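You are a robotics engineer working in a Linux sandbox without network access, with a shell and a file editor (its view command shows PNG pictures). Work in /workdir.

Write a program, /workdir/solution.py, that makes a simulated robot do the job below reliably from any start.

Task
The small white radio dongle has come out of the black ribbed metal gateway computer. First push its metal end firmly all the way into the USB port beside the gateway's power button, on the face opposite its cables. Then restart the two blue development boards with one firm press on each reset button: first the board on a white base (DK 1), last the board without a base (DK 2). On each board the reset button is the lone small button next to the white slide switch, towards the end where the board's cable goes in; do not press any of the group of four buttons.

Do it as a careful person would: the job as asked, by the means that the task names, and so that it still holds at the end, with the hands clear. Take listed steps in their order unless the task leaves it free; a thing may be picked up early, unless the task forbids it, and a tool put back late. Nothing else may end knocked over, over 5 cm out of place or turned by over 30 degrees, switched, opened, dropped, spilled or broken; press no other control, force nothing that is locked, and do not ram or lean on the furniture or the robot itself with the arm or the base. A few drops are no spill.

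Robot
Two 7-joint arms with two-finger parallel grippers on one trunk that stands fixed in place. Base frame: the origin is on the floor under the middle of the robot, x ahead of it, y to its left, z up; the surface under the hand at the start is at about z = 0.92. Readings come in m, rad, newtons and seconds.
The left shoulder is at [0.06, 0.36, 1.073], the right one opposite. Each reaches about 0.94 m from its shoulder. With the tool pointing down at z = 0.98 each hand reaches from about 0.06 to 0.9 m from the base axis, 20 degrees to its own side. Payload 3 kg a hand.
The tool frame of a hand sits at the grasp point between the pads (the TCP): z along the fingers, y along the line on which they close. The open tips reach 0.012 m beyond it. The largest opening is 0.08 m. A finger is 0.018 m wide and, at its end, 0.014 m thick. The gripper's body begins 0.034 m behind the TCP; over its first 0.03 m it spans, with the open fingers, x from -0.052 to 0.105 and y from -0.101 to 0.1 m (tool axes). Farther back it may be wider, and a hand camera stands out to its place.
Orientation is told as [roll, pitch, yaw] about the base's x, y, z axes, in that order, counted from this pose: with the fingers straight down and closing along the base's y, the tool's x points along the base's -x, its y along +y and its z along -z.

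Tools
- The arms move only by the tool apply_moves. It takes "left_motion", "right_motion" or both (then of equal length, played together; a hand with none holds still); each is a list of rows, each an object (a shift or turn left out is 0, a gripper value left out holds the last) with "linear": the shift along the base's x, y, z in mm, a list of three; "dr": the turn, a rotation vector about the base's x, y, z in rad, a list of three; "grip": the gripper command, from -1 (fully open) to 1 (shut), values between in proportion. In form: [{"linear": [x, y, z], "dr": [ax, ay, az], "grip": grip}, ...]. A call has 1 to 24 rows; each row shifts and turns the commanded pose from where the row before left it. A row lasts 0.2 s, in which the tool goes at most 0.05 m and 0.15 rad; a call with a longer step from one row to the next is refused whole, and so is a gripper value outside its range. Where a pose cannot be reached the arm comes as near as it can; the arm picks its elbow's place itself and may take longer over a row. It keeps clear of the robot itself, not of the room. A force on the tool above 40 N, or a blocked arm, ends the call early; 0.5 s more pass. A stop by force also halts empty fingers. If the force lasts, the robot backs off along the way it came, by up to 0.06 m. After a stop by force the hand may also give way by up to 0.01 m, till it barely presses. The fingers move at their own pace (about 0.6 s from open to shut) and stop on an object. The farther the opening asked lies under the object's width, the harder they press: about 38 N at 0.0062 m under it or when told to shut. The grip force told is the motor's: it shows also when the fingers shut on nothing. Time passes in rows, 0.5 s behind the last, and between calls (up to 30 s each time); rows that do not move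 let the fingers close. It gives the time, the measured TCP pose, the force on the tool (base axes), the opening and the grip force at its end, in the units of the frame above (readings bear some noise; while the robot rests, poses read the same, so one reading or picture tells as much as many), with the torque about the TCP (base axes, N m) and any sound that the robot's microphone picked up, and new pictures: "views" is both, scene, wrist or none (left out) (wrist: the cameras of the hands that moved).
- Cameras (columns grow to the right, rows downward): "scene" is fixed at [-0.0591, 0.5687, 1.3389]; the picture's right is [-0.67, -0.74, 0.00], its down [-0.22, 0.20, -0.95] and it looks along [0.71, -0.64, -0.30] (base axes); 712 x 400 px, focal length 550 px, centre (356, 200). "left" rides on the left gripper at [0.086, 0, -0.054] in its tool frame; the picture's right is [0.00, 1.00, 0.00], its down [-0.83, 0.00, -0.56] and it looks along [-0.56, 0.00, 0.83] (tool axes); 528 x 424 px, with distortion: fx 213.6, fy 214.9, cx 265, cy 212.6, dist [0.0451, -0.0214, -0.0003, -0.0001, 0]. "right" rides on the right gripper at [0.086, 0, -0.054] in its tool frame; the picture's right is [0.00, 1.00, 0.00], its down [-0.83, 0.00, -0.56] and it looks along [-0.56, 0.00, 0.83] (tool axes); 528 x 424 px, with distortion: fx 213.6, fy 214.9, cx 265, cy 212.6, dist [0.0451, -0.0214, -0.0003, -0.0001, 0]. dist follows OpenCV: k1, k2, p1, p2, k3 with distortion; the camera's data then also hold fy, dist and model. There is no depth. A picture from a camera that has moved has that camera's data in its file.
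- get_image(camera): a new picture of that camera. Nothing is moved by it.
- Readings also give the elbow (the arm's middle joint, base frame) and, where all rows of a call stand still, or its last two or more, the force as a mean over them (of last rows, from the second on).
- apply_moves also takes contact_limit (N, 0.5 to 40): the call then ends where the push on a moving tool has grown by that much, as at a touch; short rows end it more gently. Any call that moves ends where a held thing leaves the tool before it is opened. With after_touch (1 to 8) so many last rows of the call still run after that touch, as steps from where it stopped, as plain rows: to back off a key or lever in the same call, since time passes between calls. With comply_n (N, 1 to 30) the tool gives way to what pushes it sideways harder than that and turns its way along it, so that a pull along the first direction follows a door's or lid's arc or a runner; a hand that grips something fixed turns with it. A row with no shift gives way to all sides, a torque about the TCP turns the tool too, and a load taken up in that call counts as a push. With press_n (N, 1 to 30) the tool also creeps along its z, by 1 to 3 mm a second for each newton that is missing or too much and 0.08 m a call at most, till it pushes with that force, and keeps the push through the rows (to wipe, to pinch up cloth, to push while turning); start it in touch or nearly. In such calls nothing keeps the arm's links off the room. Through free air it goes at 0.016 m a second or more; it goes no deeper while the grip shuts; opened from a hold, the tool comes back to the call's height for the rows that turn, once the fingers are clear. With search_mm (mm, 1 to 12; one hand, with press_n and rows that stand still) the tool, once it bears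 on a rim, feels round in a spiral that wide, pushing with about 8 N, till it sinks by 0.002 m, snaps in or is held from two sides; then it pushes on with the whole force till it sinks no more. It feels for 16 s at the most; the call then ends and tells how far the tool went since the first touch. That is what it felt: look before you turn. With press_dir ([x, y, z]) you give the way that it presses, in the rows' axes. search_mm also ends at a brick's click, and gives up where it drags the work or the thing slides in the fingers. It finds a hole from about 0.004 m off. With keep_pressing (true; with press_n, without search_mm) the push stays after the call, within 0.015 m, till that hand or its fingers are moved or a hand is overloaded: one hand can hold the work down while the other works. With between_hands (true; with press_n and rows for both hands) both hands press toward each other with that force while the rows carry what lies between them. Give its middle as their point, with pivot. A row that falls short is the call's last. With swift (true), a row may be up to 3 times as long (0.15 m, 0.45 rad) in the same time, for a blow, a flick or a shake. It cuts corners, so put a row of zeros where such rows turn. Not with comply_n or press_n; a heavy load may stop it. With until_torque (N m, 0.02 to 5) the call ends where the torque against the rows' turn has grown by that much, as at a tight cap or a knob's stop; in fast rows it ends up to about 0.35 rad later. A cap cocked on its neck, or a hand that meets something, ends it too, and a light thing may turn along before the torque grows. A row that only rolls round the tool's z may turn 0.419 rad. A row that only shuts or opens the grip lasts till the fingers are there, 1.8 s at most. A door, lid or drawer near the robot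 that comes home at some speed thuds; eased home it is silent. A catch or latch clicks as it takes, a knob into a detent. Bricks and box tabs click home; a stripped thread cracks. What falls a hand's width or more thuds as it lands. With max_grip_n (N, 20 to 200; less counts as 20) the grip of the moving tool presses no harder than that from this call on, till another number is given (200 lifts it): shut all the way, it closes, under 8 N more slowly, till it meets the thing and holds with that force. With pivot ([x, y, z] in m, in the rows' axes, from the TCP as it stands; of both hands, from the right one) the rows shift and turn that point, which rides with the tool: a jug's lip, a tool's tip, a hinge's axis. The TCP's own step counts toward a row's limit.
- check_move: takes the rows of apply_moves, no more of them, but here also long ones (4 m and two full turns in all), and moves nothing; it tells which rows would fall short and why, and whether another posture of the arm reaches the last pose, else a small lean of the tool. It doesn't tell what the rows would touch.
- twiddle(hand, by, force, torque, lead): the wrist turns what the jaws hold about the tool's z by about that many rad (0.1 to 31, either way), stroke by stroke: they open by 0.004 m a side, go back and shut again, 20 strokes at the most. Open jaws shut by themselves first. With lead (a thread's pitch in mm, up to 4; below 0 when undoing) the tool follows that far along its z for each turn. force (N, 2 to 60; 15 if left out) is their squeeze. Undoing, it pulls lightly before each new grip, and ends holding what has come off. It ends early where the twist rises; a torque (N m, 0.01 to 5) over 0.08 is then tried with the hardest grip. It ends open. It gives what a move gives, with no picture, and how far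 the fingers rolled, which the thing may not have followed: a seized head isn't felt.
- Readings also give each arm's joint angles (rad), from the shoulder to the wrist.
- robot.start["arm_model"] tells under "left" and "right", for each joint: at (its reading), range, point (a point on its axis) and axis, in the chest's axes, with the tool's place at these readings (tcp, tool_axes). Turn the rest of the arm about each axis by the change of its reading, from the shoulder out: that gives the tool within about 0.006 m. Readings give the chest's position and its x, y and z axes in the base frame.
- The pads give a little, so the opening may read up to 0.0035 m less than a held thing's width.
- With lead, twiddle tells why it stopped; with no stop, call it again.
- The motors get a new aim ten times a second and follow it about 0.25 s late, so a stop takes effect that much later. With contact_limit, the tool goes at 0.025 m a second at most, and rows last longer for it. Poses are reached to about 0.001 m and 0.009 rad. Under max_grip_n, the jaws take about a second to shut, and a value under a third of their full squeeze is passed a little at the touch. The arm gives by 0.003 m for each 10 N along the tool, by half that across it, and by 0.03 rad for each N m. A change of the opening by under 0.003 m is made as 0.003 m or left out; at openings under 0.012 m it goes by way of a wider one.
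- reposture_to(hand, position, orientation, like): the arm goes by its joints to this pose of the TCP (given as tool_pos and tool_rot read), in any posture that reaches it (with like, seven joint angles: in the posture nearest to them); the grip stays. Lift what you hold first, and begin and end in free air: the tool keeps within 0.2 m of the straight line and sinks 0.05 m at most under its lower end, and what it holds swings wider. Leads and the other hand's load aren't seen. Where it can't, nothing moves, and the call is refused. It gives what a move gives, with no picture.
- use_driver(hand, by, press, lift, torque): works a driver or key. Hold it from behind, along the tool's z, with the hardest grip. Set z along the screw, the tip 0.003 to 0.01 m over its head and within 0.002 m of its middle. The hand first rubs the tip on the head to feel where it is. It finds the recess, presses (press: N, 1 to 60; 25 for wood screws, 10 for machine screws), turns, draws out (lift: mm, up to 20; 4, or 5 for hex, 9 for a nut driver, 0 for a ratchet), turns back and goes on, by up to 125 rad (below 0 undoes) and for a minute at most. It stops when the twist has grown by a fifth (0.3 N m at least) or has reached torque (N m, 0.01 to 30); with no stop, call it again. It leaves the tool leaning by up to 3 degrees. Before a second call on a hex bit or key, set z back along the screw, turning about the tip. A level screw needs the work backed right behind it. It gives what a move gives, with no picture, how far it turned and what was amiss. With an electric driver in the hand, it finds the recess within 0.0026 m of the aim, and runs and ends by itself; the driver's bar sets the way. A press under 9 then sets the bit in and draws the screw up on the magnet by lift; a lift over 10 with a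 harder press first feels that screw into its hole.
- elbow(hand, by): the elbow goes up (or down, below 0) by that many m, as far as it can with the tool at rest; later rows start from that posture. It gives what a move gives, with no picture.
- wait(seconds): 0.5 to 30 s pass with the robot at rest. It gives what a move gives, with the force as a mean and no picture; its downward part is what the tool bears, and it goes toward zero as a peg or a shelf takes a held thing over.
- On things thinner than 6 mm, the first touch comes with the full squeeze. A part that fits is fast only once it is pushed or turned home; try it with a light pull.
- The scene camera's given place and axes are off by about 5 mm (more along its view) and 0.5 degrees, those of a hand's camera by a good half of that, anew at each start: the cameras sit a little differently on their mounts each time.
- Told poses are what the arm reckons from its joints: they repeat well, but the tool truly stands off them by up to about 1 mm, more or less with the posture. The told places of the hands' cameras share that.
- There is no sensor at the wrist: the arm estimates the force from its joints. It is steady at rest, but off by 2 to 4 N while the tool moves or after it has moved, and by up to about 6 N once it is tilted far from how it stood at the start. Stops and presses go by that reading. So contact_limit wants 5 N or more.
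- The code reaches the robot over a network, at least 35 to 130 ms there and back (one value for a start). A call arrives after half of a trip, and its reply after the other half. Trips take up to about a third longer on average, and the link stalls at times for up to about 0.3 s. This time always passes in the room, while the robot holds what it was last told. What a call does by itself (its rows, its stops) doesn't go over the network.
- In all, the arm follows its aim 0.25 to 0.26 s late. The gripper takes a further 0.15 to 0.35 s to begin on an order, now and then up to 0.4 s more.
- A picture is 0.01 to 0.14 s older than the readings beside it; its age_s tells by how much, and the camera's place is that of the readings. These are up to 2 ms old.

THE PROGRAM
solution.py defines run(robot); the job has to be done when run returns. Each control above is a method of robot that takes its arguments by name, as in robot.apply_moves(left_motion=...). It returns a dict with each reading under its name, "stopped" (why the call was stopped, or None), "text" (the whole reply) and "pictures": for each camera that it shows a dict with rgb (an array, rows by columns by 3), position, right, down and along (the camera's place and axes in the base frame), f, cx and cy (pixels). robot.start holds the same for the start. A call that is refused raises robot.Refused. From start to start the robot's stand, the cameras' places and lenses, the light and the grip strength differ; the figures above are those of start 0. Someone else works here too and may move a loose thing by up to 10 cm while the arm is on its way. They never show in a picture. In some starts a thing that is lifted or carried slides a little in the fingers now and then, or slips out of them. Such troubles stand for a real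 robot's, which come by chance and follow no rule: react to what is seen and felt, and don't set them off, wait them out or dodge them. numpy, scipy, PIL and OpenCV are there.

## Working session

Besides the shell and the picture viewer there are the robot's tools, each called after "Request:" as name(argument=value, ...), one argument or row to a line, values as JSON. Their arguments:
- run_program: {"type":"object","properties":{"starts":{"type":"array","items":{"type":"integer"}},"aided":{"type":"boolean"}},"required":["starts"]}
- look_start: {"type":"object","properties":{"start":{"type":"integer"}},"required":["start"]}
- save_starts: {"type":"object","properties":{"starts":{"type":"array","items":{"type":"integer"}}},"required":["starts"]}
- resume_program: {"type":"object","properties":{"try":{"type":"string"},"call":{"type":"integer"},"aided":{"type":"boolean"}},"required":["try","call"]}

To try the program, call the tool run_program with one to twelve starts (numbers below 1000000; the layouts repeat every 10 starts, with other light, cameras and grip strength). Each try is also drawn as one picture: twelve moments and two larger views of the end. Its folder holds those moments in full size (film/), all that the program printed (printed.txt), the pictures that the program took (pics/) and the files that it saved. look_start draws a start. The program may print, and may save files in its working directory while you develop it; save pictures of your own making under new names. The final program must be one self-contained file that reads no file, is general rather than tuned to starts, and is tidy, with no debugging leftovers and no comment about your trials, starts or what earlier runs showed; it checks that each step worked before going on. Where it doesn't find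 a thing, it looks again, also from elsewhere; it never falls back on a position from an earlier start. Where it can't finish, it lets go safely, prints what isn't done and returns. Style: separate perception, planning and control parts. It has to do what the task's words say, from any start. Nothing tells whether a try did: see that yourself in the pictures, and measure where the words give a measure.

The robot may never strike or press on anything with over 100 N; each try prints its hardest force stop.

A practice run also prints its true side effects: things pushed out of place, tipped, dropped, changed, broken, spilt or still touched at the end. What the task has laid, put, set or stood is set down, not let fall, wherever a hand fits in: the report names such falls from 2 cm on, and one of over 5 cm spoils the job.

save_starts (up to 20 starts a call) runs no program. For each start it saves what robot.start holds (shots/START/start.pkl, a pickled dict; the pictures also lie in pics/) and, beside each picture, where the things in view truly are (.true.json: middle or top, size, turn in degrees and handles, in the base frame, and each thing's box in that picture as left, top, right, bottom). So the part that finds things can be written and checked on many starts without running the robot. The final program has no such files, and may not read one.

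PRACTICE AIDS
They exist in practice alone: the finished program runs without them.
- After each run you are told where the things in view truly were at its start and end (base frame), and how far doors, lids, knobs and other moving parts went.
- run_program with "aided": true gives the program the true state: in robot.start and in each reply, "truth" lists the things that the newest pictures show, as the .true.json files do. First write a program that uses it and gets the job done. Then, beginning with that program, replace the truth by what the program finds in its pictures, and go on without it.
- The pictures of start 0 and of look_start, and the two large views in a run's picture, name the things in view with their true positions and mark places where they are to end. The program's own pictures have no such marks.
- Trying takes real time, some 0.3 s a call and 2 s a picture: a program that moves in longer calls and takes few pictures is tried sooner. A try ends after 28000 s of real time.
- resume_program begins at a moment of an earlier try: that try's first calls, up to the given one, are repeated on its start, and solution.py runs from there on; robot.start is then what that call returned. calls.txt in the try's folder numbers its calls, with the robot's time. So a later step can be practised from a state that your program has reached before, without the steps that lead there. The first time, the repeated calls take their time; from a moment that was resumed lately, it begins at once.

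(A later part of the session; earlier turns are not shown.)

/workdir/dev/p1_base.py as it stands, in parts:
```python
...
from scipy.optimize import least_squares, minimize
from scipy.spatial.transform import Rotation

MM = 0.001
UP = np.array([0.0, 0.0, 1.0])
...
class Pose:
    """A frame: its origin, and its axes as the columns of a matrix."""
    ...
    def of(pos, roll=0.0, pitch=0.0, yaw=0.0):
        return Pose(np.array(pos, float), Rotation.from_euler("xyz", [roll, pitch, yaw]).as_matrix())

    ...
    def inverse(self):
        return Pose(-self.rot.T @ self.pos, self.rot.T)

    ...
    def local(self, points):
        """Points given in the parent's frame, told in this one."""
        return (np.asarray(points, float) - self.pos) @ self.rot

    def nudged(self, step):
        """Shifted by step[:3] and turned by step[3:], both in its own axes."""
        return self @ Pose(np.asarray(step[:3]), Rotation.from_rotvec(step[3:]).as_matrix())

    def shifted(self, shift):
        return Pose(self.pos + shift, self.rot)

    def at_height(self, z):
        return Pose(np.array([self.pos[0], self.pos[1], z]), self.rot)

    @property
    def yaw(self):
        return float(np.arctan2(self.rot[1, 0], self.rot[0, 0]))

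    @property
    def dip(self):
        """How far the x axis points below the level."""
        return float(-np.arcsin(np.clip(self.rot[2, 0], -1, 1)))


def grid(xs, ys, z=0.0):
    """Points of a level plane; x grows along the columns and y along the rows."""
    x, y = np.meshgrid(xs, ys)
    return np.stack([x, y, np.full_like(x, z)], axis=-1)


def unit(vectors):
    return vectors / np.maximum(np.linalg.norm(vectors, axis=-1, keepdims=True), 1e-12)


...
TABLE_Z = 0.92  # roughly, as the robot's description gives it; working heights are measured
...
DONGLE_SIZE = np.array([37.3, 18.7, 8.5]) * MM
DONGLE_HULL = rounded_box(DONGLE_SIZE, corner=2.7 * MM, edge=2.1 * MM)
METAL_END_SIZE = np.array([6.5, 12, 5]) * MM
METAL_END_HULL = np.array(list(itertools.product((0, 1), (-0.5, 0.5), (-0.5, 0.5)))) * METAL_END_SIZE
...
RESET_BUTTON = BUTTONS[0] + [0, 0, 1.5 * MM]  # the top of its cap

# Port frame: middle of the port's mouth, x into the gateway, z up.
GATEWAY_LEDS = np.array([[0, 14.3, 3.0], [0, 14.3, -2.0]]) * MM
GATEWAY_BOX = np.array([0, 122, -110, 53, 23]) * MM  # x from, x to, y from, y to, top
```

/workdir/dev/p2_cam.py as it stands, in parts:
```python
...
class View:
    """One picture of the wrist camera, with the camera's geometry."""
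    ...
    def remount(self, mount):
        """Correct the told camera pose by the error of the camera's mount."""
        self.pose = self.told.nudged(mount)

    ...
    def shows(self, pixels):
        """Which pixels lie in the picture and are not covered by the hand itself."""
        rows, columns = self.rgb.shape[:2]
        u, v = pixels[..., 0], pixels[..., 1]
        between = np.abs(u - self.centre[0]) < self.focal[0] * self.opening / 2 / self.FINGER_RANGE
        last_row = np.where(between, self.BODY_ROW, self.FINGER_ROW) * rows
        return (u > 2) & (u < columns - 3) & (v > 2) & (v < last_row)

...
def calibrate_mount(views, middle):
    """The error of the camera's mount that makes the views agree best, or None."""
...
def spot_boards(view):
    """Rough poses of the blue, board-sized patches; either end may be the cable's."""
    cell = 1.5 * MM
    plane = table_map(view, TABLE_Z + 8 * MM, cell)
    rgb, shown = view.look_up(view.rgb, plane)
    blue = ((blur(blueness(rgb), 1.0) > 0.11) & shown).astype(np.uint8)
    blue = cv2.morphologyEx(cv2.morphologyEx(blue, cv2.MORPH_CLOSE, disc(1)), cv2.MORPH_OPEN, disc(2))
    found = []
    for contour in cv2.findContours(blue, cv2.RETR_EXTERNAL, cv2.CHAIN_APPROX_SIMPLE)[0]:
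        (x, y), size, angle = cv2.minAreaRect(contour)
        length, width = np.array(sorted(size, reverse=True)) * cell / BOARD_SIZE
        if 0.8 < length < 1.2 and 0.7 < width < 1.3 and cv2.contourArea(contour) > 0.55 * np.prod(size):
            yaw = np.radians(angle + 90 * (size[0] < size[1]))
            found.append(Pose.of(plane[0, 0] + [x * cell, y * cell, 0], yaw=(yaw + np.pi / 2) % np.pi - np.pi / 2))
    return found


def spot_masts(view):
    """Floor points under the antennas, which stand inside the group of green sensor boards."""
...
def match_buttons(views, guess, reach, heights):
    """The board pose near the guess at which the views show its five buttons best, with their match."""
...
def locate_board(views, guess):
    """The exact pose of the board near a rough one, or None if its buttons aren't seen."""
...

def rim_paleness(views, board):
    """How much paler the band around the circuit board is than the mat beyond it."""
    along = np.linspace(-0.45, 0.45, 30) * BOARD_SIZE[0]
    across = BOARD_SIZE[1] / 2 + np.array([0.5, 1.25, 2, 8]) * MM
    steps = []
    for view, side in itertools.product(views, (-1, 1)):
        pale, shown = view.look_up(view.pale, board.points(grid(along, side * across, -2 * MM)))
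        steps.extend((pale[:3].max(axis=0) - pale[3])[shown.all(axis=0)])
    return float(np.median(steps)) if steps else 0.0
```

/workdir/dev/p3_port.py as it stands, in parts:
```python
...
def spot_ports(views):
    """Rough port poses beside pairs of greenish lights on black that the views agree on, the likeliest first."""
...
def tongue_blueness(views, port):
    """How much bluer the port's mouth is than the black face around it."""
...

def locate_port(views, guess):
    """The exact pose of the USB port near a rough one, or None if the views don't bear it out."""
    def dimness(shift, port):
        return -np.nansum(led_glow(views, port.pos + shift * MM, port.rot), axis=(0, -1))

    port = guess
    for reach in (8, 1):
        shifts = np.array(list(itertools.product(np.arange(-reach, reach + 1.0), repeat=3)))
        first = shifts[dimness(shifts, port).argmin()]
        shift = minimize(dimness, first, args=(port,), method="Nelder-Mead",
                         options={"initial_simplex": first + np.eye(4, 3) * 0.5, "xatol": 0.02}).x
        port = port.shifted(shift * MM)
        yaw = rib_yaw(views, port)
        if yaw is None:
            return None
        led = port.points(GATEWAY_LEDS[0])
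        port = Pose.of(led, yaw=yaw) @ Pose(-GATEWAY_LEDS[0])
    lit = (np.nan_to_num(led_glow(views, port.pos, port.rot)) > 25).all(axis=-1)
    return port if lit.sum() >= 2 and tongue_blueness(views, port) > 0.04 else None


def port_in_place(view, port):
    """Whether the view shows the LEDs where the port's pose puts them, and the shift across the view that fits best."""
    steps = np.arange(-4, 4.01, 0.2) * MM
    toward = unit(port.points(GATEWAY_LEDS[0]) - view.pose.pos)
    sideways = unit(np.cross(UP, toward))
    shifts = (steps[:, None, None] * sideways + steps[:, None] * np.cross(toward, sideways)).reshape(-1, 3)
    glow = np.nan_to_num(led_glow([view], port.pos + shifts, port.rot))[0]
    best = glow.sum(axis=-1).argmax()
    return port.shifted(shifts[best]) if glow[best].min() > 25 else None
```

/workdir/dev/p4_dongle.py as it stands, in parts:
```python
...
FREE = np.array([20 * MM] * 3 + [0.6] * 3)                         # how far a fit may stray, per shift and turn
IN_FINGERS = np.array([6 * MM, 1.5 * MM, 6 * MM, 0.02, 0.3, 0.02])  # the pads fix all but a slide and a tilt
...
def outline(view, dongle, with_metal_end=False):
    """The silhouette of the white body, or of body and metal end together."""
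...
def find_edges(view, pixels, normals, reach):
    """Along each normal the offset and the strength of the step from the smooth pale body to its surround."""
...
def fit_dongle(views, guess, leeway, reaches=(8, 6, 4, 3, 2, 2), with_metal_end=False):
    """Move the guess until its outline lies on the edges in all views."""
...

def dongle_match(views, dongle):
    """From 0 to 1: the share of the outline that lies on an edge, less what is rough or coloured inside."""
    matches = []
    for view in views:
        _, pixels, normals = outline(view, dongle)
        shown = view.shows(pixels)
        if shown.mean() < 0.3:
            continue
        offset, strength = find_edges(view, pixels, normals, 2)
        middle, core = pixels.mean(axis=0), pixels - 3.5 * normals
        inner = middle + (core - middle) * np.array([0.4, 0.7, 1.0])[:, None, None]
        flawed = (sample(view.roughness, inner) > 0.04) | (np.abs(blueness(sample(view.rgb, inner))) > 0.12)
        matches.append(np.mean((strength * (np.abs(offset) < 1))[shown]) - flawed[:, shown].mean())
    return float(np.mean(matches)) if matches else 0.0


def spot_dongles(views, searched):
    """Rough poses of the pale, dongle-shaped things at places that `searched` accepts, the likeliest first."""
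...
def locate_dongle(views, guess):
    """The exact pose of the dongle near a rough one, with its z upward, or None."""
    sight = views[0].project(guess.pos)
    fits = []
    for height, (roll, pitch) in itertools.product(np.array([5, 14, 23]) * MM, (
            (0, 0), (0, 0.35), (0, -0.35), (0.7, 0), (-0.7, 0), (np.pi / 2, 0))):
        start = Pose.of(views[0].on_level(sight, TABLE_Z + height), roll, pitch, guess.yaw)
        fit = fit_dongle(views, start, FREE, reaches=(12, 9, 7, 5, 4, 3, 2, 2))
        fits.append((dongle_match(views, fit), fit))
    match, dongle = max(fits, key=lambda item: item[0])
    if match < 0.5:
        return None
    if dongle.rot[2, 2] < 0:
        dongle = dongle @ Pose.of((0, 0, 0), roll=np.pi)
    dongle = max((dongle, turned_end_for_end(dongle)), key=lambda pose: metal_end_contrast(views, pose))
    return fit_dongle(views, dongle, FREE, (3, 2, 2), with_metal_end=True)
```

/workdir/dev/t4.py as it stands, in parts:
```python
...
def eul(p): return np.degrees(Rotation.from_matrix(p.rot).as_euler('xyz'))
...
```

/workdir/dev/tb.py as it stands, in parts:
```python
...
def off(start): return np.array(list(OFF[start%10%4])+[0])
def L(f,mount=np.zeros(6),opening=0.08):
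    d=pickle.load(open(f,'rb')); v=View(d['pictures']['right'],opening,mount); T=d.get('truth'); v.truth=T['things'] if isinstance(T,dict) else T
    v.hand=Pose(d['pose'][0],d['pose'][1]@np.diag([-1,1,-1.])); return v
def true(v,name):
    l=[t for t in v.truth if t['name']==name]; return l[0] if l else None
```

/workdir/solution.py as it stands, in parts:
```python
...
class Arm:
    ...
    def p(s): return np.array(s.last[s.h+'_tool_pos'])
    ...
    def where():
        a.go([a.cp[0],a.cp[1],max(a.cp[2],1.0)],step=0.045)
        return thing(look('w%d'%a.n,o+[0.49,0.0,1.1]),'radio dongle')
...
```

```bash
cd /workdir; python - <<'E'
s=open('dev/p1_base.py').read()
s=s.replace('''# Port frame''','''BOARD_LIFT = 4.3 * MM  # of the upper face over the mat, for the board without a base
BOARD_RELIEF = np.array([  # boxes as x from, x to, y from, y to, top; the controls get extra room
    [-71, 71, -34, 34, 0],         # the board and its base
    [-57, -36, 12, 30, 4.5],       # the group of four buttons
    [-12, -4, 22, 30, 4.5],        # the reset button
    [-31, -17, 23, 30, 6],         # the slide switch
    [8, 49, 24, 28.5, 7.3],        # headers
    [-22.5, -17.5, -26.5, 0, 7.3],
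    [-17, 54, -30.5, -21.5, 7.3],
    [11, 38, -11.5, -8.5, 7.3],
    [60, 71, -32, 32, 3.5],        # sockets
    [70, 95, -1, 9, 4],            # the cable's plug
]) * MM

# Port frame''')
s+='''SEATED = Pose(np.array([-19.5, 0, 0]) * MM)  # the dongle when it is all the way in

# Hand frame: at the TCP, x ahead, y along the closing line, z up along the fingers.
FULL_OPENING = 0.08
FINGERTIP_DEPTH, FINGER_WIDTH, FINGER_THICKNESS = 12 * MM, 18 * MM, 14 * MM
HAND_UNDERSIDE = np.vstack([
    grid(np.linspace(-35, 35, 8), np.linspace(-101, 101, 21), 36).reshape(-1, 3),  # the body
    grid(np.linspace(-105, -45, 7), np.linspace(-30, 30, 7), 38).reshape(-1, 3),   # the camera
]) * MM
YAW_RANGE = (-1.3, 4.1)  # of the right wrist with the fingers down
MAST_HEIGHT = 0.24
'''
s=s.replace('''    @property
    def dip(self):
        """How far the x axis points below the level."""
        return float(-np.arcsin(np.clip(self.rot[2, 0], -1, 1)))
''','''    @property
    def angles(self):
        """Roll, pitch and yaw, the yaw counted the way round that the right wrist can turn."""
        roll, pitch, yaw = Rotation.from_matrix(self.rot).as_euler("xyz")
        return np.array([roll, pitch, wrapped(yaw, np.mean(YAW_RANGE) - np.pi, 2 * np.pi)])
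''')
s=s.replace('''def unit(vectors)''','''def wrapped(angle, lowest, period):
    return (angle - lowest) % period + lowest


def unit(vectors)''')
s=s.replace("from scipy.spatial.transform","from scipy.spatial import cKDTree\nfrom scipy.spatial.transform")
open('dev/p1_base.py','w').write(s)

s=open('dev/p2_cam.py').read()
s=s.replace("yaw=(yaw + np.pi / 2) % np.pi - np.pi / 2))","yaw=wrapped(yaw, -np.pi / 2, np.pi)))")
s=s.replace('''def rim_paleness''','''def follow_board(view, board):
    """The board's pose after a small shift on the table, or None if it isn't there."""
    pose, match = match_buttons([view], board, 14 * MM, [board.pos[2]])
    return pose if np.median(match) > 0.4 else None


def rim_paleness''')
open('dev/p2_cam.py','w').write(s)

s=open('dev/p3_port.py').read()
s=s.replace('''def locate_port(views, guess):
    """The exact pose of the USB port near a rough one, or None if the views don't bear it out."""''','''def locate_port(views, guess):
    """The exact pose of the USB port near a rough one, from the LEDs and the ribs, or None."""''')
s=s.replace('''    return port if lit.sum() >= 2 and tongue_blueness(views, port) > 0.04 else None
''','''    return port if lit.sum() >= 2 else None


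def find_port(views):
    """The first likely place that has the LEDs, the ribs and the port's blue tongue, or None."""
    for guess in spot_ports(views)[:6]:
        port = locate_port(views, guess)
        if port is not None and tongue_blueness(views, port) > 0.04:
            return port
    return None
''')
s=s.replace('''def port_in_place(view, port):
    """Whether the view shows the LEDs where the port's pose puts them, and the shift across the view that fits best."""''','''def follow_port(view, port):
    """The port's pose after a small shift across the view, or None if its LEDs aren't there."""''')
open('dev/p3_port.py','w').write(s)

s=open('dev/p4_dongle.py').read()
s=s.replace('''def dongle_match(views, dongle):''','''def dongle_match(views, dongle, with_metal_end=False):''')
s=s.replace('''        _, pixels, normals = outline(view, dongle)
        shown = view.shows(pixels)
        if shown.mean() < 0.3:
            continue
        offset, strength = find_edges(view, pixels, normals, 2)
        middle, core''','''        _, pixels, normals = outline(view, dongle, with_metal_end)
        shown = view.shows(pixels)
        if shown.mean() < 0.3:
            continue
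        offset, strength = find_edges(view, pixels, normals, 2)
        on_edge = np.mean((strength * (np.abs(offset) < 1))[shown])
        _, pixels, normals = outline(view, dongle)
        middle, core''')
s=s.replace('''matches.append(np.mean((strength * (np.abs(offset) < 1))[shown]) - flawed[:, shown].mean())''','''matches.append(on_edge - np.mean(flawed * view.shows(inner)))''')
s=s.replace('''    if match < 0.5:''','''    if match < 0.45:''')
s+='''

def follow_dongle(view, dongle):
    """The lying dongle's pose after a small shift, or None if it isn't there."""
    fit = fit_dongle([view], dongle, np.array([3 * MM, 3 * MM, 0.3 * MM, 0.02, 0.02, 0.1]), with_metal_end=True)
    return fit if dongle_match([view], fit, True) > 0.3 else None


def locate_in_hand(view, hand, expected):
    """The held dongle's pose in the hand's frame, allowing for a slide or a tilt, or None."""
    fits = []
    for x, z, tilt in itertools.product((0, -5 * MM, 5 * MM), (0, -3 * MM), (0, -0.2, 0.2)):
        guess = hand @ expected.nudged([x, 0, z, 0, tilt, 0])
        fit = fit_dongle([view], guess, IN_FINGERS, (8, 6, 4, 3, 2, 2, 2), with_metal_end=True)
        fits.append((dongle_match([view], fit, True) + 0.05 * (x == z == tilt == 0), fit))
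    match, fit = max(fits, key=lambda item: item[0])
    return hand.inverse() @ fit if match > 0.35 else None
'''
open('dev/p4_dongle.py','w').write(s)
E
cat > dev/p5_plan.py <<'E'


# =============================================================================
# Planning
# =============================================================================

SURVEY_POSES = [Pose.of((x, y, TABLE_Z + 0.28)) for x, y in (
    (0.42, -0.04), (0.54, -0.04), (0.42, -0.2), (0.42, 0.1), (0.32, -0.1), (0.54, -0.2))]
BOARD_VIEWS = [  # from the middle between the boards; they differ enough to show the camera's mount
    Pose.of((0.03, -0.01, 0.09)), Pose.of((-0.01, 0.04, 0.07), yaw=1.57), Pose.of((-0.01, 0.01, 0.07), pitch=0.3),
    Pose.of((0.03, -0.05, 0.07), yaw=-0.6), Pose.of((0.05, 0.01, 0.07), pitch=-0.25)]
WIDER_VIEWS = [Pose.of((x, y, 0.15)) for x, y in ((0.08, 0.0), (0.04, -0.09), (0.04, 0.08), (-0.04, 0.0))]
PORT_VIEWS = [Pose.of((-0.06, -0.01, 0.05)), Pose.of((-0.03, -0.03, 0.05), yaw=0.5), Pose.of((0.02, -0.015, 0.055))]
DONGLE_OVERVIEWS = [Pose.of((-0.05, -0.02, 0.17)), Pose.of((0.04, -0.04, 0.15))]
DONGLE_VIEWS = [Pose.of((0.01, 0, 0.08), yaw=1.3), Pose.of((0.02, -0.02, 0.08), yaw=-0.5), Pose.of((0.035, 0, 0.08))]
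CRUISE_Z = TABLE_Z + 0.074  # the fingertips clear the gateway from here up

SIDESTEP = 12 * MM  # the port is approached from beside, so that a finger moves the board's cable aside, not ahead
AIM_OFFSETS = np.array([(0, 0), (0, 1), (0, -1), (1, 0), (-1, 0), (1, 1), (-1, -1), (1, -1), (-1, 1)]) * 2.5 * MM


class Masts:
    """The antennas, which the hand has to keep away from."""

    def __init__(self, points=()):
        self.points = np.reshape(points, (-1, 2))
        self.tree = cKDTree(self.points)

    def clearance(self, hand):
        if not len(self.points) or hand.pos[2] - FINGERTIP_DEPTH > TABLE_Z + MAST_HEIGHT:
            return np.inf
        return self.tree.query(hand.points(HAND_UNDERSIDE)[:, :2])[0].min()

    def avoid(self, hand, margin=10 * MM):
        """The hand's pose, moved as far to its right as it takes."""
        while self.clearance(hand) < margin:
            hand = hand.shifted([0, -2 * MM, 0])
        return hand


@dataclass
class Scene:
    boards: list  # DK 1, DK 2
    port: Pose

    @property
    def mat_z(self):
        return min(board.pos[2] for board in self.boards) - BOARD_LIFT

    @property
    def carry_z(self):
        """The TCP's height at which a held dongle just clears the boards."""
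        return max(board.pos[2] for board in self.boards) + BOARD_RELIEF[:, 4].max() + 22 * MM

    @property
    def rest(self):
        """The dongle lying on the bare mat in front of the boards, its metal end toward the gateway."""
        place = middle_of(self.boards).points([-0.125, 0, 0])
        return Pose.of(place, yaw=self.port.yaw).at_height(self.mat_z + DONGLE_SIZE[2] / 2)

    def floor(self, points, margin=1.5 * MM):
        """The height of what lies under each point."""
        heights = np.full(len(points), self.mat_z)
        for frame, boxes in [(board, BOARD_RELIEF) for board in self.boards] + [(self.port, GATEWAY_BOX[None])]:
            x, y = frame.local(points).T[:2, :, None]
            over = ((x > boxes[:, 0] - margin) & (x < boxes[:, 1] + margin)
                    & (y > boxes[:, 2] - margin) & (y < boxes[:, 3] + margin))
            heights = np.maximum(heights, np.where(over, frame.pos[2] + boxes[:, 4], 0).max(axis=1))
        return heights

    def headroom(self, hand, shut, opened):
        """How far the hand may still sink with its fingers anywhere between two openings."""
        across = np.linspace(-1, 1, 8) * FINGER_WIDTH / 2
        finger = np.vstack([
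            grid(across, np.linspace(shut / 2, opened / 2 + FINGER_THICKNESS + flare, 16), z).reshape(-1, 3)
            for z, flare in ((-FINGERTIP_DEPTH, 0), (-3 * MM, 3 * MM), (6 * MM, 9 * MM), (20 * MM, 21 * MM))])
        points = hand.points(np.vstack([finger, finger * [1, -1, 1], HAND_UNDERSIDE]))
        return float(np.min(points[:, 2] - self.floor(points)))

    def may_hold_dongle(self, place):
        """Whether a place is on the open table around the boards."""
        x, y, _ = middle_of(self.boards).local(place)
        return abs(x) < 0.3 and abs(y) < 0.22 and self.port.local(place)[0] < 0


def middle_of(boards):
    """A level frame between the boards, along them and facing away from the robot."""
    yaw = np.angle(sum(np.exp(2j * board.yaw) for board in boards)) / 2
    return Pose.of(np.mean([board.pos for board in boards], axis=0), yaw=np.clip(yaw, -0.5, 0.5))


def between(start, goal, step=0.04, turn=0.12):
    """Evenly spaced poses from just after the start to the goal."""
    shift, swing = goal.pos - start.pos, goal.angles - start.angles
    count = int(np.ceil(max(np.linalg.norm(shift) / step, np.abs(swing).sum() / turn, 1e-6)))
    return [Pose.of(start.pos + share * shift, *(start.angles + share * swing))
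            for share in np.arange(1, count + 1) / count]


def plan_route(start, goal, masts, lowest, step):
    """Up to the given height if need be, across past the antennas, and down to the goal."""
    first, last = (pose.at_height(max(pose.pos[2], lowest)) for pose in (start, goal))
    across = [masts.avoid(pose) for pose in between(first, last, step)[:-1]]
    corners = [start, first, *across, last, goal]
    return [pose for a, b in zip(corners, corners[1:]) if a is not b for pose in between(a, b, 1.2 * step, 0.14)
            if np.linalg.norm(a.pos - b.pos) + np.abs(a.rot - b.rot).sum() > 1e-4] or [goal]


def tilt_of(dongle):
    """By how much the dongle is pitched out of lying flat, in a frame whose y is the closing line."""
    return wrapped(np.arctan2(dongle.rot[0, 2], dongle.rot[2, 2]), -1.85, np.pi)


def squared(held):
    """The dongle in the hand once the pads have centred it and turned it parallel to themselves."""
    axis = held.rot[:, np.abs(held.rot[1]).argmax()]
    turn = Rotation.align_vectors([0, 1, 0], axis * np.sign(axis[1]))[0]
    return Pose(held.pos * [1, 0, 1], turn.as_matrix() @ held.rot)


def grip_depth(held):
    """How far down the dongle's sides the pads reach."""
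    hull = held.points(DONGLE_HULL)
    top = held.pos[2] + np.abs(held.rot[2, 1:]) @ DONGLE_SIZE[1:] / 2 - held.pos[0] * held.rot[2, 0]
    return min(top, hull[:, 2].max()) + FINGERTIP_DEPTH


def can_plug(scene, held):
    """Whether the dongle, held like this, can be pushed into the port."""
    if held.rot[0, 0] < 0.94 or abs(held.rot[2, 1]) > 0.2 or held.pos[0] > 7 * MM or grip_depth(held) < 4.5 * MM:
        return False
    hand = scene.port @ SEATED @ squared(held).inverse()
    return scene.headroom(hand, DONGLE_SIZE[1], DONGLE_SIZE[1]) > 0


@dataclass
class Grasp:
    hand: Pose
    opening: float
    merit: float


def plan_grasp(scene, masts, dongle):
    """The best way to take the dongle, by its sides or by its ends, without touching anything else."""
    grasps = []
    for quarter, ahead, spare, leaning in itertools.product(
            range(4), np.arange(-9, 10, 1.5) * MM, (20 * MM, 14 * MM, 8 * MM), (True, False)):
        level = Pose.of(dongle.pos, yaw=dongle.yaw + quarter * np.pi / 2)
        width = DONGLE_SIZE[1] if quarter % 2 == 0 else DONGLE_SIZE[0]
        opening = width + spare + (quarter % 2) * 2 * METAL_END_SIZE[0]
        if not YAW_RANGE[0] < level.angles[2] < YAW_RANGE[1] or (quarter % 2 and abs(ahead) > 6 * MM):
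            continue
        pitch = np.clip(tilt_of(level.inverse() @ dongle), -0.3, 0.3) * leaning
        hand = level @ Pose.of((0, 0, 0), pitch=pitch) @ Pose.of((ahead, 0, FINGERTIP_DEPTH - 3 * MM))
        hand = hand.shifted(max(1 * MM - scene.headroom(hand, width, opening), 0) * UP)
        held = hand.inverse() @ dongle
        if grip_depth(held) < 3.5 * MM or masts.clearance(hand) < 5 * MM:
            continue
        askew = np.arccos(np.abs(held.rot[1]).max())
        direct = can_plug(scene, held)
        merit = (min(grip_depth(held) / MM, 7) + 2.5 * direct - 6 * askew - abs(tilt_of(held))
                 - 0.15 * abs(ahead / MM - 3 * direct) + 0.04 * spare / MM)
        grasps.append(Grasp(hand, opening, merit))
    return max(grasps, key=lambda grasp: grasp.merit, default=None)


def plan_set_down(scene, held):
    """The hand's pose that puts the held dongle on the mat, as flat and as well pointed as the wrist allows."""
    yaw = np.clip(Pose.of((0, 0, 0), yaw=scene.rest.yaw - held.yaw).angles[2], *YAW_RANGE)
    hand = Pose.of((0, 0, 0), pitch=np.clip(-tilt_of(held), -0.3, 0.7), yaw=yaw)
    hand = hand.shifted(scene.rest.pos - hand.points(held.pos))
    gap = min((hand @ held).points(DONGLE_HULL)[:, 2].min() - scene.mat_z, scene.headroom(hand, 0, DONGLE_SIZE[0]))
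    return hand.shifted(-gap * UP)


def plan_plugging(port, held, short, aside=0.0, above=0.0):
    """The hand's pose with the dongle in line with the port, so far short of home, aside and above."""
    return port @ SEATED.shifted([-short, aside, above]) @ held.inverse()


def blend_holds(expected, seen):
    """What is seen in the hand, steadied by what was expected as long as the dongle hasn't slid."""
    tip = METAL_END_HULL.mean(axis=0)
    if np.linalg.norm((seen.points(tip) - expected.points(tip))[[0, 2]]) > 3 * MM:
        return Pose.of(seen.pos, pitch=seen.angles[1])
    return Pose.of(seen.pos + (expected.pos - seen.pos) * [0.5, 0, 0.5], pitch=(seen.angles[1] + expected.angles[1]) / 2)


def plan_press(board):
    """The open hand's pose with one fingertip on the reset button and the other beyond the board's end."""
    spot = board.points(RESET_BUTTON + [1.5 * MM, 0, FINGERTIP_DEPTH])  # midway between switch and header
    side = 1 if YAW_RANGE[0] < (board @ Pose.of((0, 0, 0), yaw=np.pi / 2)).angles[2] < YAW_RANGE[1] else -1
    return Pose.of(spot, yaw=board.yaw + side * np.pi / 2) @ Pose.of((0, side * (FULL_OPENING + FINGER_THICKNESS) / 2, 0))
E
cat > dev/p6_ctrl.py <<'E'


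# =============================================================================
# Control
# =============================================================================

class Setback(Exception):
    """Something didn't work out; a fresh look and another try may still do it."""


class Arm:
    """One arm: its readings, and its motions told as poses of the hand."""

    def __init__(self, robot, side):
        self.robot, self.side = robot, side
        self.reply = robot.start
        self.aim = self.pose
        self.sounds = ""

    def reading(self, name):
        return np.array(self.reply[f"{self.side}_{name}"], float)

    @property
    def pose(self):
        return Pose.of(self.reading("tool_pos"), *self.reading("tool_rot"))

    @property
    def force(self):
        return self.reading("ft_force")

    @property
    def opening(self):
        return float(self.reading("gripper_width"))

    @property
    def holding(self):
        return self.opening > 5 * MM and self.reading("grip_force") > 8

    def play(self, poses, grip=None, rest=0, **options):
        """One row to each pose, then rows at rest.  False if the motion was stopped."""
        rows = [{"linear": ((b.pos - a.pos) / MM).tolist(),
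                 "dr": Rotation.from_matrix(b.rot @ a.rot.T).as_rotvec().tolist()}
                for a, b in zip([self.aim, *poses], poses)] + [{} for _ in range(rest)]
        if grip is not None:
            rows[0]["grip"] = grip
        for first in range(0, len(rows), 24):
            self.reply = self.robot.apply_moves(**{f"{self.side}_motion": rows[first:first + 24]}, **options)
            self.sounds += "".join(line for line in self.reply["text"].splitlines() if line.startswith("heard"))
            if self.reply["stopped"]:
                self.aim = self.pose
                return False
        self.aim = poses[-1] if poses else self.aim
        return True

    def follow(self, poses):
        """A motion through free air, which has to arrive."""
        if not self.play(poses):
            raise Setback(f"the {self.side} arm was {self.reply['stopped']}")
        if np.linalg.norm(self.pose.pos - self.aim.pos) > 0.01:
            self.aim = self.pose
            raise Setback(f"the {self.side} arm fell short of its goal")

    def move(self, goal, step=0.02):
        self.follow(between(self.aim, goal, step))

    def move_exactly(self, goal, step=0.02):
        """Move, then take out what the joints' friction has left over."""
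        self.move(goal, step)
        for _ in range(2):
            if np.linalg.norm(self.pose.pos - goal.pos) < 0.6 * MM:
                break
            self.aim = self.pose
            self.move(goal)

    def feel_to(self, goal, limit):
        """Creep toward the goal; True if the hand met something on the way."""
        free = self.force
        for _ in range(3):
            if self.play(between(self.aim, goal, 2 * MM), contact_limit=limit):
                return False
            if np.linalg.norm(self.force - free) > limit / 2:
                break
        return True

    def nudge(self, shift):
        """A small step against something, with the force read at rest."""
        return self.play(between(self.aim, self.aim.shifted(shift), 3 * MM), rest=2)

    def ease(self):
        """Stop pressing, without leaving the spot."""
        self.play(between(self.aim, self.pose, 5 * MM), rest=1)

    def set_opening(self, width):
        self.play([], grip=float(np.clip(1 - 2 * width / FULL_OPENING, -1, 1)), rest=1)


class Job:
    """The steps of the job, each with its own checks."""

    def __init__(self, robot):
        self.robot = robot
        self.arm = Arm(robot, "right")
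        self.mount = np.zeros(6)  # the error of the camera's mount
        self.masts = Masts()
        self.scene = None
        self.scene_is_stale = True
        self.dongle_near = None   # where to begin the search
        self.held = None          # the dongle's pose in the hand

    # ---- getting about and looking ------------------------------------------

    def park_left_hand(self):
        left = Arm(self.robot, "left")
        parked = Pose.of((0.42, 0.45, TABLE_Z + 0.36))
        left.follow(plan_route(left.aim, parked, Masts(), parked.pos[2], 0.04))

    def travel(self, goal):
        self.arm.follow(plan_route(self.arm.aim, goal, self.masts, CRUISE_Z, 0.04))

    def carry(self, goal):
        """Move the held dongle low and slowly."""
        self.arm.follow(plan_route(self.arm.aim, goal, self.masts, self.scene.carry_z, 0.02))
        self.check_hold()

    def look(self):
        return View(self.robot.get_image(camera="right")["pictures"]["right"], self.arm.opening, self.mount)

    def look_from(self, frame, poses):
        views = []
        for pose in poses:
            self.travel(self.masts.avoid(frame @ pose))
            views.append(self.look())
        return views

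    def survey(self):
        """Find the boards and the port, unless what is known of them still holds."""
        if not self.scene_is_stale:
            return
        self.arm.set_opening(FULL_OPENING)
        for pose in SURVEY_POSES:
            self.arm.follow(plan_route(self.arm.aim, pose, self.masts, pose.pos[2], 0.04))
            overview = self.look()
            rough = sorted(spot_boards(overview), key=lambda board: np.linalg.norm(board.pos - overview.pose.pos))[:2]
            if len(rough) == 2:
                break
        else:
            raise Setback("the two boards are not in sight")
        self.masts = Masts(spot_masts(overview))
        middle = middle_of(rough)
        views = self.look_from(middle, BOARD_VIEWS)
        mount = calibrate_mount(views, middle)
        if mount is None:
            raise Setback("the pictures of the boards don't agree")
        self.mount = mount
        for view in [overview, *views]:
            view.remount(mount)
        self.scene = Scene(self.identify_boards(views, rough), self.identify_port(views, middle))
        self.scene_is_stale = False
        if self.dongle_near is None:
            likeliest = spot_dongles([overview], self.scene.may_hold_dongle) + [self.scene.rest]
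            self.dongle_near = likeliest[0].pos

    def identify_boards(self, views, rough):
        """The boards' exact poses, first that of the one on the white base."""
        boards = []
        for guess in rough:
            board = locate_board(views, guess)
            if board is None:
                closer = self.look_from(middle_of([guess]), BOARD_VIEWS[:3])
                views, board = views + closer, locate_board(closer, guess)
            if board is None:
                raise Setback("a board's buttons are not to be seen")
            boards.append(board)
        first, second = sorted(boards, key=lambda board: -rim_paleness(views, board))
        if first.pos[2] < second.pos[2] + 2 * MM:
            raise Setback("it isn't clear which board stands on the white base")
        return [first, second]

    def identify_port(self, views, middle):
        port = find_port(views)
        for pose in WIDER_VIEWS:
            if port is None:
                views = views + self.look_from(middle, [pose])
                port = find_port(views)
        if port is not None:
            port = locate_port(views[-1:] + self.look_from(port, PORT_VIEWS), port)
        if port is None:
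            raise Setback("the gateway's port is not to be seen")
        return port

    def find_dongle(self):
        """Search from above, first where it was last, and measure the likeliest finds from close by."""
        self.arm.set_opening(FULL_OPENING)
        middle = middle_of(self.scene.boards)
        places = [self.dongle_near, *middle.points([(-0.12, 0, 0), (0.06, 0, 0), (-0.1, 0.1, 0), (-0.1, -0.1, 0)])]
        for place in places:
            overviews = self.look_from(Pose.of(place).at_height(TABLE_Z), DONGLE_OVERVIEWS)
            for guess in spot_dongles(overviews, self.scene.may_hold_dongle)[:2]:
                views = self.look_from(Pose.of(guess.pos).at_height(TABLE_Z), DONGLE_VIEWS)
                dongle = locate_dongle(views, guess)
                if dongle is not None:
                    self.dongle_near = dongle.pos
                    return dongle
        raise Setback("the dongle is not in sight")

    # ---- handling the dongle ------------------------------------------------

    def check_hold(self):
        if not self.arm.holding:
            raise Setback("the dongle is not in the fingers")

    def pick_up(self, dongle):
        for _ in range(3):
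            grasp = plan_grasp(self.scene, self.masts, dongle)
            if grasp is None:
                self.scene_is_stale = True
                raise Setback("the fingers have no room around the dongle")
            self.travel(grasp.hand.shifted(25 * MM * UP))
            self.arm.set_opening(grasp.opening)
            seen = follow_dongle(self.look(), dongle)
            if seen is None:
                raise Setback("the dongle is no longer where it lay")
            if np.linalg.norm(seen.pos - dongle.pos) < 2.5 * MM:
                break
            dongle = seen
        self.arm.move_exactly(grasp.hand.shifted(8 * MM * UP))
        self.arm.feel_to(grasp.hand, 7)
        held = self.arm.pose.inverse() @ dongle
        if grip_depth(held) < 3 * MM:
            raise Setback("the fingers met something beside the dongle")
        self.held = held
        self.arm.set_opening(0)
        self.check_hold()

    def set_down(self):
        """Lay the held dongle on the bare mat and open the fingers."""
        down = plan_set_down(self.scene, squared(self.held))
        self.carry(down.shifted(6 * MM * UP))
        self.arm.feel_to(down.shifted(-2 * MM * UP), 6)
        self.arm.set_opening(self.arm.opening + 22 * MM)
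        self.held, self.dongle_near = None, self.scene.rest.pos

    def look_at_hold(self, view, expected):
        """Measure how the dongle sits in the fingers."""
        self.check_hold()
        seen = locate_in_hand(view, self.arm.pose, expected)
        if seen is None:
            raise Setback("the dongle doesn't sit in the fingers as it should")
        self.held = blend_holds(expected, seen)
        if not can_plug(self.scene, self.held):
            raise Setback("the dongle has slid too far in the fingers")

    def bring_to_port(self):
        """Carry the dongle before the port, making sure on the way that the gateway is still in its place."""
        self.held = squared(self.held)
        waiting = plan_plugging(self.scene.port, self.held, 56 * MM, -SIDESTEP)
        self.carry(waiting.at_height(self.scene.carry_z + 4 * MM))
        port = follow_port(self.look(), self.scene.port)
        if port is None or np.linalg.norm(port.pos - self.scene.port.pos) > 3 * MM:
            self.scene_is_stale = True
            raise Setback("the gateway is no longer where it stood")
        self.scene.port = port
        self.arm.move(plan_plugging(port, self.held, 26 * MM, -SIDESTEP, 3 * MM), 0.01)
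        self.look_at_hold(self.look(), self.held)
        self.arm.move(plan_plugging(port, self.held, 12 * MM, -SIDESTEP), 5 * MM)

    def enter_port(self, aside, above):
        """Slide the metal end toward the port; it is in if the dongle then can't be pushed down."""
        port = self.scene.port
        self.arm.move_exactly(plan_plugging(port, self.held, 12 * MM, aside, above), 4 * MM)
        self.arm.feel_to(plan_plugging(port, self.held, 1 * MM, aside, above), 6)
        self.check_hold()
        height = self.arm.pose.pos[2]
        self.arm.nudge(-6 * MM * UP)
        self.check_hold()
        return height - self.arm.pose.pos[2] < 2.3 * MM

    def push_home(self, free):
        """Push until the plug snaps in, bearing down as much so that the light gateway stays put on the mat."""
        inward = self.scene.port.rot[:, 0]
        start = self.arm.pose.pos
        for _ in range(40):
            load = self.arm.force - free
            if "snap" in self.arm.sounds:
                return True
            if np.linalg.norm(load) > 35 or np.linalg.norm(self.arm.pose.pos - start) > 0.012:
                break
            ahead, down = (1.5, 0.7) if load[2] > -load @ inward - 3 else (0.3, 2.2)
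            if not self.arm.nudge((ahead * inward - down * UP) * MM):
                break
        return "snap" in self.arm.sounds

    def back_out(self):
        """Draw the dongle back from the gateway's face."""
        self.arm.ease()
        self.arm.move(self.arm.aim.shifted(-14 * MM * self.scene.port.rot[:, 0]), 4 * MM)

    def insert(self):
        self.bring_to_port()
        for aside, above in AIM_OFFSETS:
            free, self.arm.sounds = self.arm.force, ""
            entered = self.enter_port(aside, above)
            if entered and self.push_home(free):
                self.arm.ease()
                self.arm.set_opening(DONGLE_SIZE[1] + 9 * MM)
                self.held, self.dongle_near = None, self.scene.port.points(SEATED.pos)
                self.arm.move(self.arm.aim.shifted(self.scene.port.rot @ [-0.01, -0.003, 0.05]), 0.01)
                return
            self.back_out()
            self.look_at_hold(self.look(), self.held)
            if entered:
                break
        self.scene_is_stale = True
        raise Setback("the dongle didn't go into the port")

    def dongle_is_seated(self):
        self.arm.set_opening(FULL_OPENING)
        views = self.look_from(self.scene.port, PORT_VIEWS)
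        self.scene.port = locate_port(views, self.scene.port) or self.scene.port
        home = self.scene.port @ SEATED
        dongle = fit_dongle(views, home, FREE / 5)
        return dongle_match(views, dongle) > 0.4 and np.linalg.norm(dongle.pos - home.pos) < 3 * MM

    def plug_in_dongle(self):
        self.survey()
        dongle = self.find_dongle()
        if np.linalg.norm(dongle.pos - self.scene.port.points(SEATED.pos)) > 5 * MM:
            self.pick_up(dongle)
            if not can_plug(self.scene, self.held):
                raise Setback("the dongle has to be laid down and taken anew")
            self.insert()
        if not self.dongle_is_seated():
            raise Setback("the dongle isn't in the port")

    # ---- the reset buttons --------------------------------------------------

    def restart_board(self, index):
        self.survey()
        self.arm.set_opening(FULL_OPENING)
        for height in (45 * MM, 22 * MM):
            self.travel(plan_press(self.scene.boards[index]).shifted(height * UP))
            board = follow_board(self.look(), self.scene.boards[index])
            if board is None:
                self.scene_is_stale = True
                raise Setback("the board is no longer where it lay")
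            self.scene.boards[index] = board
        touching = plan_press(board)
        self.arm.move_exactly(touching.shifted(6 * MM * UP))
        if not self.press(touching):
            self.scene_is_stale = True
            raise Setback("the reset button didn't click")

    def press(self, touching):
        """One firm press straight down and off again; True if the button clicked."""
        free, self.arm.sounds = self.arm.force, ""
        self.arm.play(between(self.arm.aim, touching.shifted(-8 * MM * UP), 1 * MM), contact_limit=10)
        for _ in range(12):
            enough = 11 if "click" in self.arm.sounds else 25
            if (self.arm.force - free)[2] > enough or not self.arm.nudge(-2 * MM * UP):
                break
        clicked = "click" in self.arm.sounds
        self.arm.play(between(self.arm.aim, touching.shifted(30 * MM * UP), 0.015))
        return clicked

    # ---- trying again, and leaving ------------------------------------------

    def let_go(self):
        """Leave the fingers empty: a held dongle is laid down, a lost one is looked for where it fell."""
        if self.held is not None and self.arm.holding:
            self.set_down()
        elif self.held is not None:
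            self.held, self.dongle_near = None, self.arm.pose.pos
        self.arm.move(self.arm.aim.at_height(max(self.arm.aim.pos[2], CRUISE_Z)))

    def persevere(self, step, tries):
        """Do a step, trying anew after each setback; True once it is done."""
        for _ in range(tries):
            try:
                if self.held is not None:
                    self.let_go()
                step()
                return True
            except (Setback, self.robot.Refused) as setback:
                print(f"Setback: {setback}.")
        return False

    def withdraw(self):
        self.let_go()
        self.arm.follow(plan_route(self.arm.aim, SURVEY_POSES[0], self.masts, CRUISE_Z, 0.04))


def run(robot):
    job = Job(robot)
    steps = [("park the left hand", job.park_left_hand, 2),
             ("plug the dongle into the gateway", job.plug_in_dongle, 16),
             ("restart DK 1", lambda: job.restart_board(0), 4),
             ("restart DK 2", lambda: job.restart_board(1), 4)]
    while steps and job.persevere(*steps[0][1:]):
        print(f"Done: {steps.pop(0)[0]}.")
    job.persevere(job.withdraw, 3)
    for name, _, _ in steps:
        print(f"Not done: {name}.")
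E
cat > dev/debug.py <<'E'


# ---------------- development wrapper (not part of the final program) --------
import pickle as _pk, builtins as _b, functools as _ft, time as _t
_f=open('log.txt','w')
def _log(*a): _b.print(*a,file=_f,flush=True)
def print(*a): _b.print(*a); _log('##',*a)
np.set_printoptions(precision=1,suppress=True,linewidth=200)
def _s(x):
    if isinstance(x,Pose): return '<%s %s>'%(x.pos*1e3,np.degrees(Rotation.from_matrix(x.rot).as_euler('xyz')))
    if isinstance(x,list): return '['+' '.join(_s(i) for i in x)+']'
    if isinstance(x,Grasp): return '%s open %.0f merit %.1f'%(_s(x.hand),x.opening*1e3,x.merit)
    if isinstance(x,np.ndarray): return str(x*1e3)
    return str(x)
def _trace(name):
    f=globals()[name]
    def g(*a,**k):
        r=f(*a,**k); _log('  >',name,_s(r)); return r
    globals()[name]=g
for _n in 'spot_boards calibrate_mount locate_board follow_board find_port follow_port spot_dongles locate_dongle follow_dongle locate_in_hand blend_holds plan_grasp plan_set_down'.split(): _trace(_n)
def _tracem(name):
    f=getattr(Job,name)
    def g(self,*a,**k):
        _log('>>',name); r=f(self,*a,**k)
        if r is not None and name not in('find_dongle',): _log('<<',name,_s(r))
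        return r
    setattr(Job,name,g)
for _n in 'identify_port find_dongle pick_up set_down bring_to_port enter_port push_home back_out dongle_is_seated press'.split(): _tracem(_n)
_play=Arm.play
def _p(self,*a,**k):
    r=_play(self,*a,**k); l=self.reply; h=self.side
    _log('%5.1f %s %s F%s w%.1f g%.0f %s %s'%(l['time_s'],self.pose.pos*1e3,np.degrees(self.pose.angles).round(),self.force,self.opening*1e3,self.reading('grip_force'),(l['stopped'] or '').split(':')[-1][:34],' '.join(x for x in l['text'].splitlines() if x.startswith('heard')))); return r
Arm.play=_p
_count=[0]
def _look(self):
    o=self.robot.get_image(camera='right'); d=dict(o); d['pose']=(self.arm.pose.pos,self.arm.pose.rot@np.diag([-1,1,-1.])); d['mount']=self.mount; d['opening']=self.arm.opening
    _pk.dump(d,open('k%03d.pkl'%_count[0],'wb')); T=o.get('truth') or []; T=T['things'] if isinstance(T,dict) else T
    _log('  pic k%03d'%_count[0],*[(t['centre'],t['yaw']+90,t['tilt']) for t in T if t['name']=='radio dongle']); _count[0]+=1
    return View(o['pictures']['right'],self.arm.opening,self.mount)
Job.look=_look
E
cat > dev/mk.sh <<'E'
#!/bin/bash
cd /workdir; cat dev/p[0-9]_*.py > solution.py; for f in "$@"; do cat dev/$f.py >> solution.py; done; python -m py_compile solution.py; wc -l solution.py
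E
chmod +x dev/mk.sh; dev/mk.sh debug; cat > dev/t8.py <<'E'
from t4 import *
for st in (6,9,10,11,13):
    o=off(st); m=np.load(f'dev/mount{st}.npy'); R=f'runs/017_start{st}/'
    s=L(R+'s0.pkl',m); V=[L(R+f'v{k}.pkl',m) for k in range(5)]; B=sorted([locate_board(V,b) for b in spot_boards(s)],key=lambda b:-b.pos[2]); sc=Scene(B,find_port(V)); ms=Masts(spot_masts(s)); print(st,sc.mat_z,sc.carry_z,(sc.rest.pos-o)*1e3)
    for tag in 'def':
        W=[L(R+f'{tag}{i}.pkl',m) for i in range(3)]; T=true(W[0],'radio dongle'); d=locate_dongle(W,Pose.of(T['centre'],yaw=np.radians(T['yaw']+90)))
        t=time.time(); g=plan_grasp(sc,ms,d); t=time.time()-t
        if g is None: print('  ',tag,B[0].local(d.pos)*1e3,eul(d),'NO GRASP'); continue
        h=g.hand.inverse()@d; print('  ',tag,B[0].local(d.pos)*1e3,eul(d),'| hand',eul(g.hand),'held',h.pos*1e3,'depth %.1f open %.0f merit %.1f'%(grip_depth(h)*1e3,g.opening*1e3,g.merit),can_plug(sc,h),eul(plan_set_down(sc,squared(h))),round(t,1))
        if tag=='d':
            v=L(R+'t1.pkl',m,0.018); e=squared(L(R+'dp.pkl',m).hand.inverse()@d); t=time.time(); q=locate_in_hand(v,v.hand,e); print('      inhand',(q.pos-e.pos)*1e3,eul(q)-eul(e),round(time.time()-t,2), follow_dongle(L(R+'dh.pkl',m,0.04),d).pos*1e3-d.pos*1e3)
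E
python dev/t8.py
```

```text
1323 solution.py
6 0.9197000000000001 0.9603 [444.38  14.58 923.95]
   d [-141.04   -5.83   -6.39] [-4.15  0.59 -0.09] | hand [ 0.    0.59 -0.09] held [-3.  0. -9.] depth 7.8 open 39 merit 9.9 True [ 0.    0.   -0.01] 0.2
      inhand [-0.61  0.86  0.37] [ 0.02  0.92 -0.02] 0.13 [-0.29 -0.22  0.05]
   e [-26.18 -17.72  10.76] [ -0.33 -18.16  -3.67] | hand [  0.   -17.19  -3.67] held [-3.  0. -9.] depth 7.4 open 39 merit 10.2 True [-0.    0.97 -0.01] 0.2
   f [ 33.29 -21.3   11.49] [ 0.62 -0.33 -1.45] | hand [ 0.   -0.33 -1.45] held [-3.  0. -9.] depth 7.3 open 39 merit 10.2 True [ 0.    0.   -0.01] 0.2
9 0.9202 0.9603 [444.39  11.69 924.45]
   d [-141.26   -4.22   -6.45] [-2.83  0.95  0.11] | hand [0.   0.95 0.11] held [-3.  0. -9.] depth 7.6 open 39 merit 10.0 True [0.   0.   0.02] 0.2
      inhand [-0.93 -0.22  0.56] [ 0.09 -0.16 -0.12] 0.13 [-0.47  0.15  0.06]
   e [ 4.58 14.17  7.76] [ 2.54  2.04 -8.87] | hand [ 0.    0.   81.13] held [  0.     0.   -11.24] depth 5.4 open 70 merit 6.0 False [ 0.    2.54 90.02] 0.1
   f [ 19.56 -17.94  11.36] [-25.46   0.15  -1.37] | hand [ 0.    0.   88.63] held [ 0.  0. -9.] depth 10.2 open 70 merit 7.3 False [  0.   -17.19  90.02] 0.1
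10 0.9202 0.9608000000000001 [446.54  12.82 924.45]
   d [-141.36   -5.4    -6.65] [-3.21  0.37  0.03] | hand [0.   0.37 0.03] held [-3.  0. -9.] depth 7.6 open 39 merit 10.0 True [ 0.    0.   -0.08] 0.2
      inhand [-1.06 -0.76  0.54] [-0.    0.34  0.23] 0.13 [-0.16  0.19  0.01]
   e [ 45.25 -10.72  10.14] [-0.59  9.37  0.23] | hand [0.   0.   0.23] held [  4.5    0.   -10.16] depth 6.9 open 39 merit 8.8 True [ 0.   -9.37 -0.08] 0.2
   f [-46.89 -23.66   5.46] [-2.68 -3.02 -7.44] | hand [ 0.   -3.02 -7.44] held [-3.  0. -9.] depth 7.6 open 39 merit 10.0 True [ 0.    0.   -0.08] 0.2
11 0.9207000000000001 0.9618 [445.86  14.8  924.95]
   d [-140.63   -5.44   -7.68] [0.83 0.23 0.23] | hand [0.   0.23 0.23] held [-3. -0. -9.] depth 7.4 open 39 merit 10.2 True [0.   0.   0.12] 0.2
      inhand [-0.96  1.52  1.34] [0.13 0.72 0.06] 0.14 [-0.06 -0.14  0.11]
   e [ 86.14 -16.45  -1.06] [ 3.1  21.75 -6.27] NO GRASP
   f [92.37 -9.16 -6.89] [-4.25  2.41  8.28] NO GRASP
13 0.9207000000000001 0.9618 [445.58  12.81 924.95]
   d [-141.22   -4.26   -6.98] [-0.11  0.37  0.05] | hand [-0.    0.37  0.05] held [-3.  0. -9.] depth 7.3 open 39 merit 10.3 True [0. 0. 0.] 0.2
      inhand [-1.02 -0.28  1.98] [-0.07  0.64  0.27] 0.14 [-0.37  0.22  0.07]
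   e [47.92  1.55  5.85] [  0.99  -4.86 -12.3 ] | hand [ 0.   0.  77.7] held [  0.     0.   -11.15] depth 5.2 open 70 merit 5.5 False [-0.    0.99 90.  ] 0.1
   f [-88.17  -5.19  -2.29] [-30.26   0.95  61.84] | hand [  0.     0.   151.84] held [  0.     0.   -15.29] depth 4.6 open 70 merit 4.8 False [ -0.   -17.19  90.  ] 0.1
```

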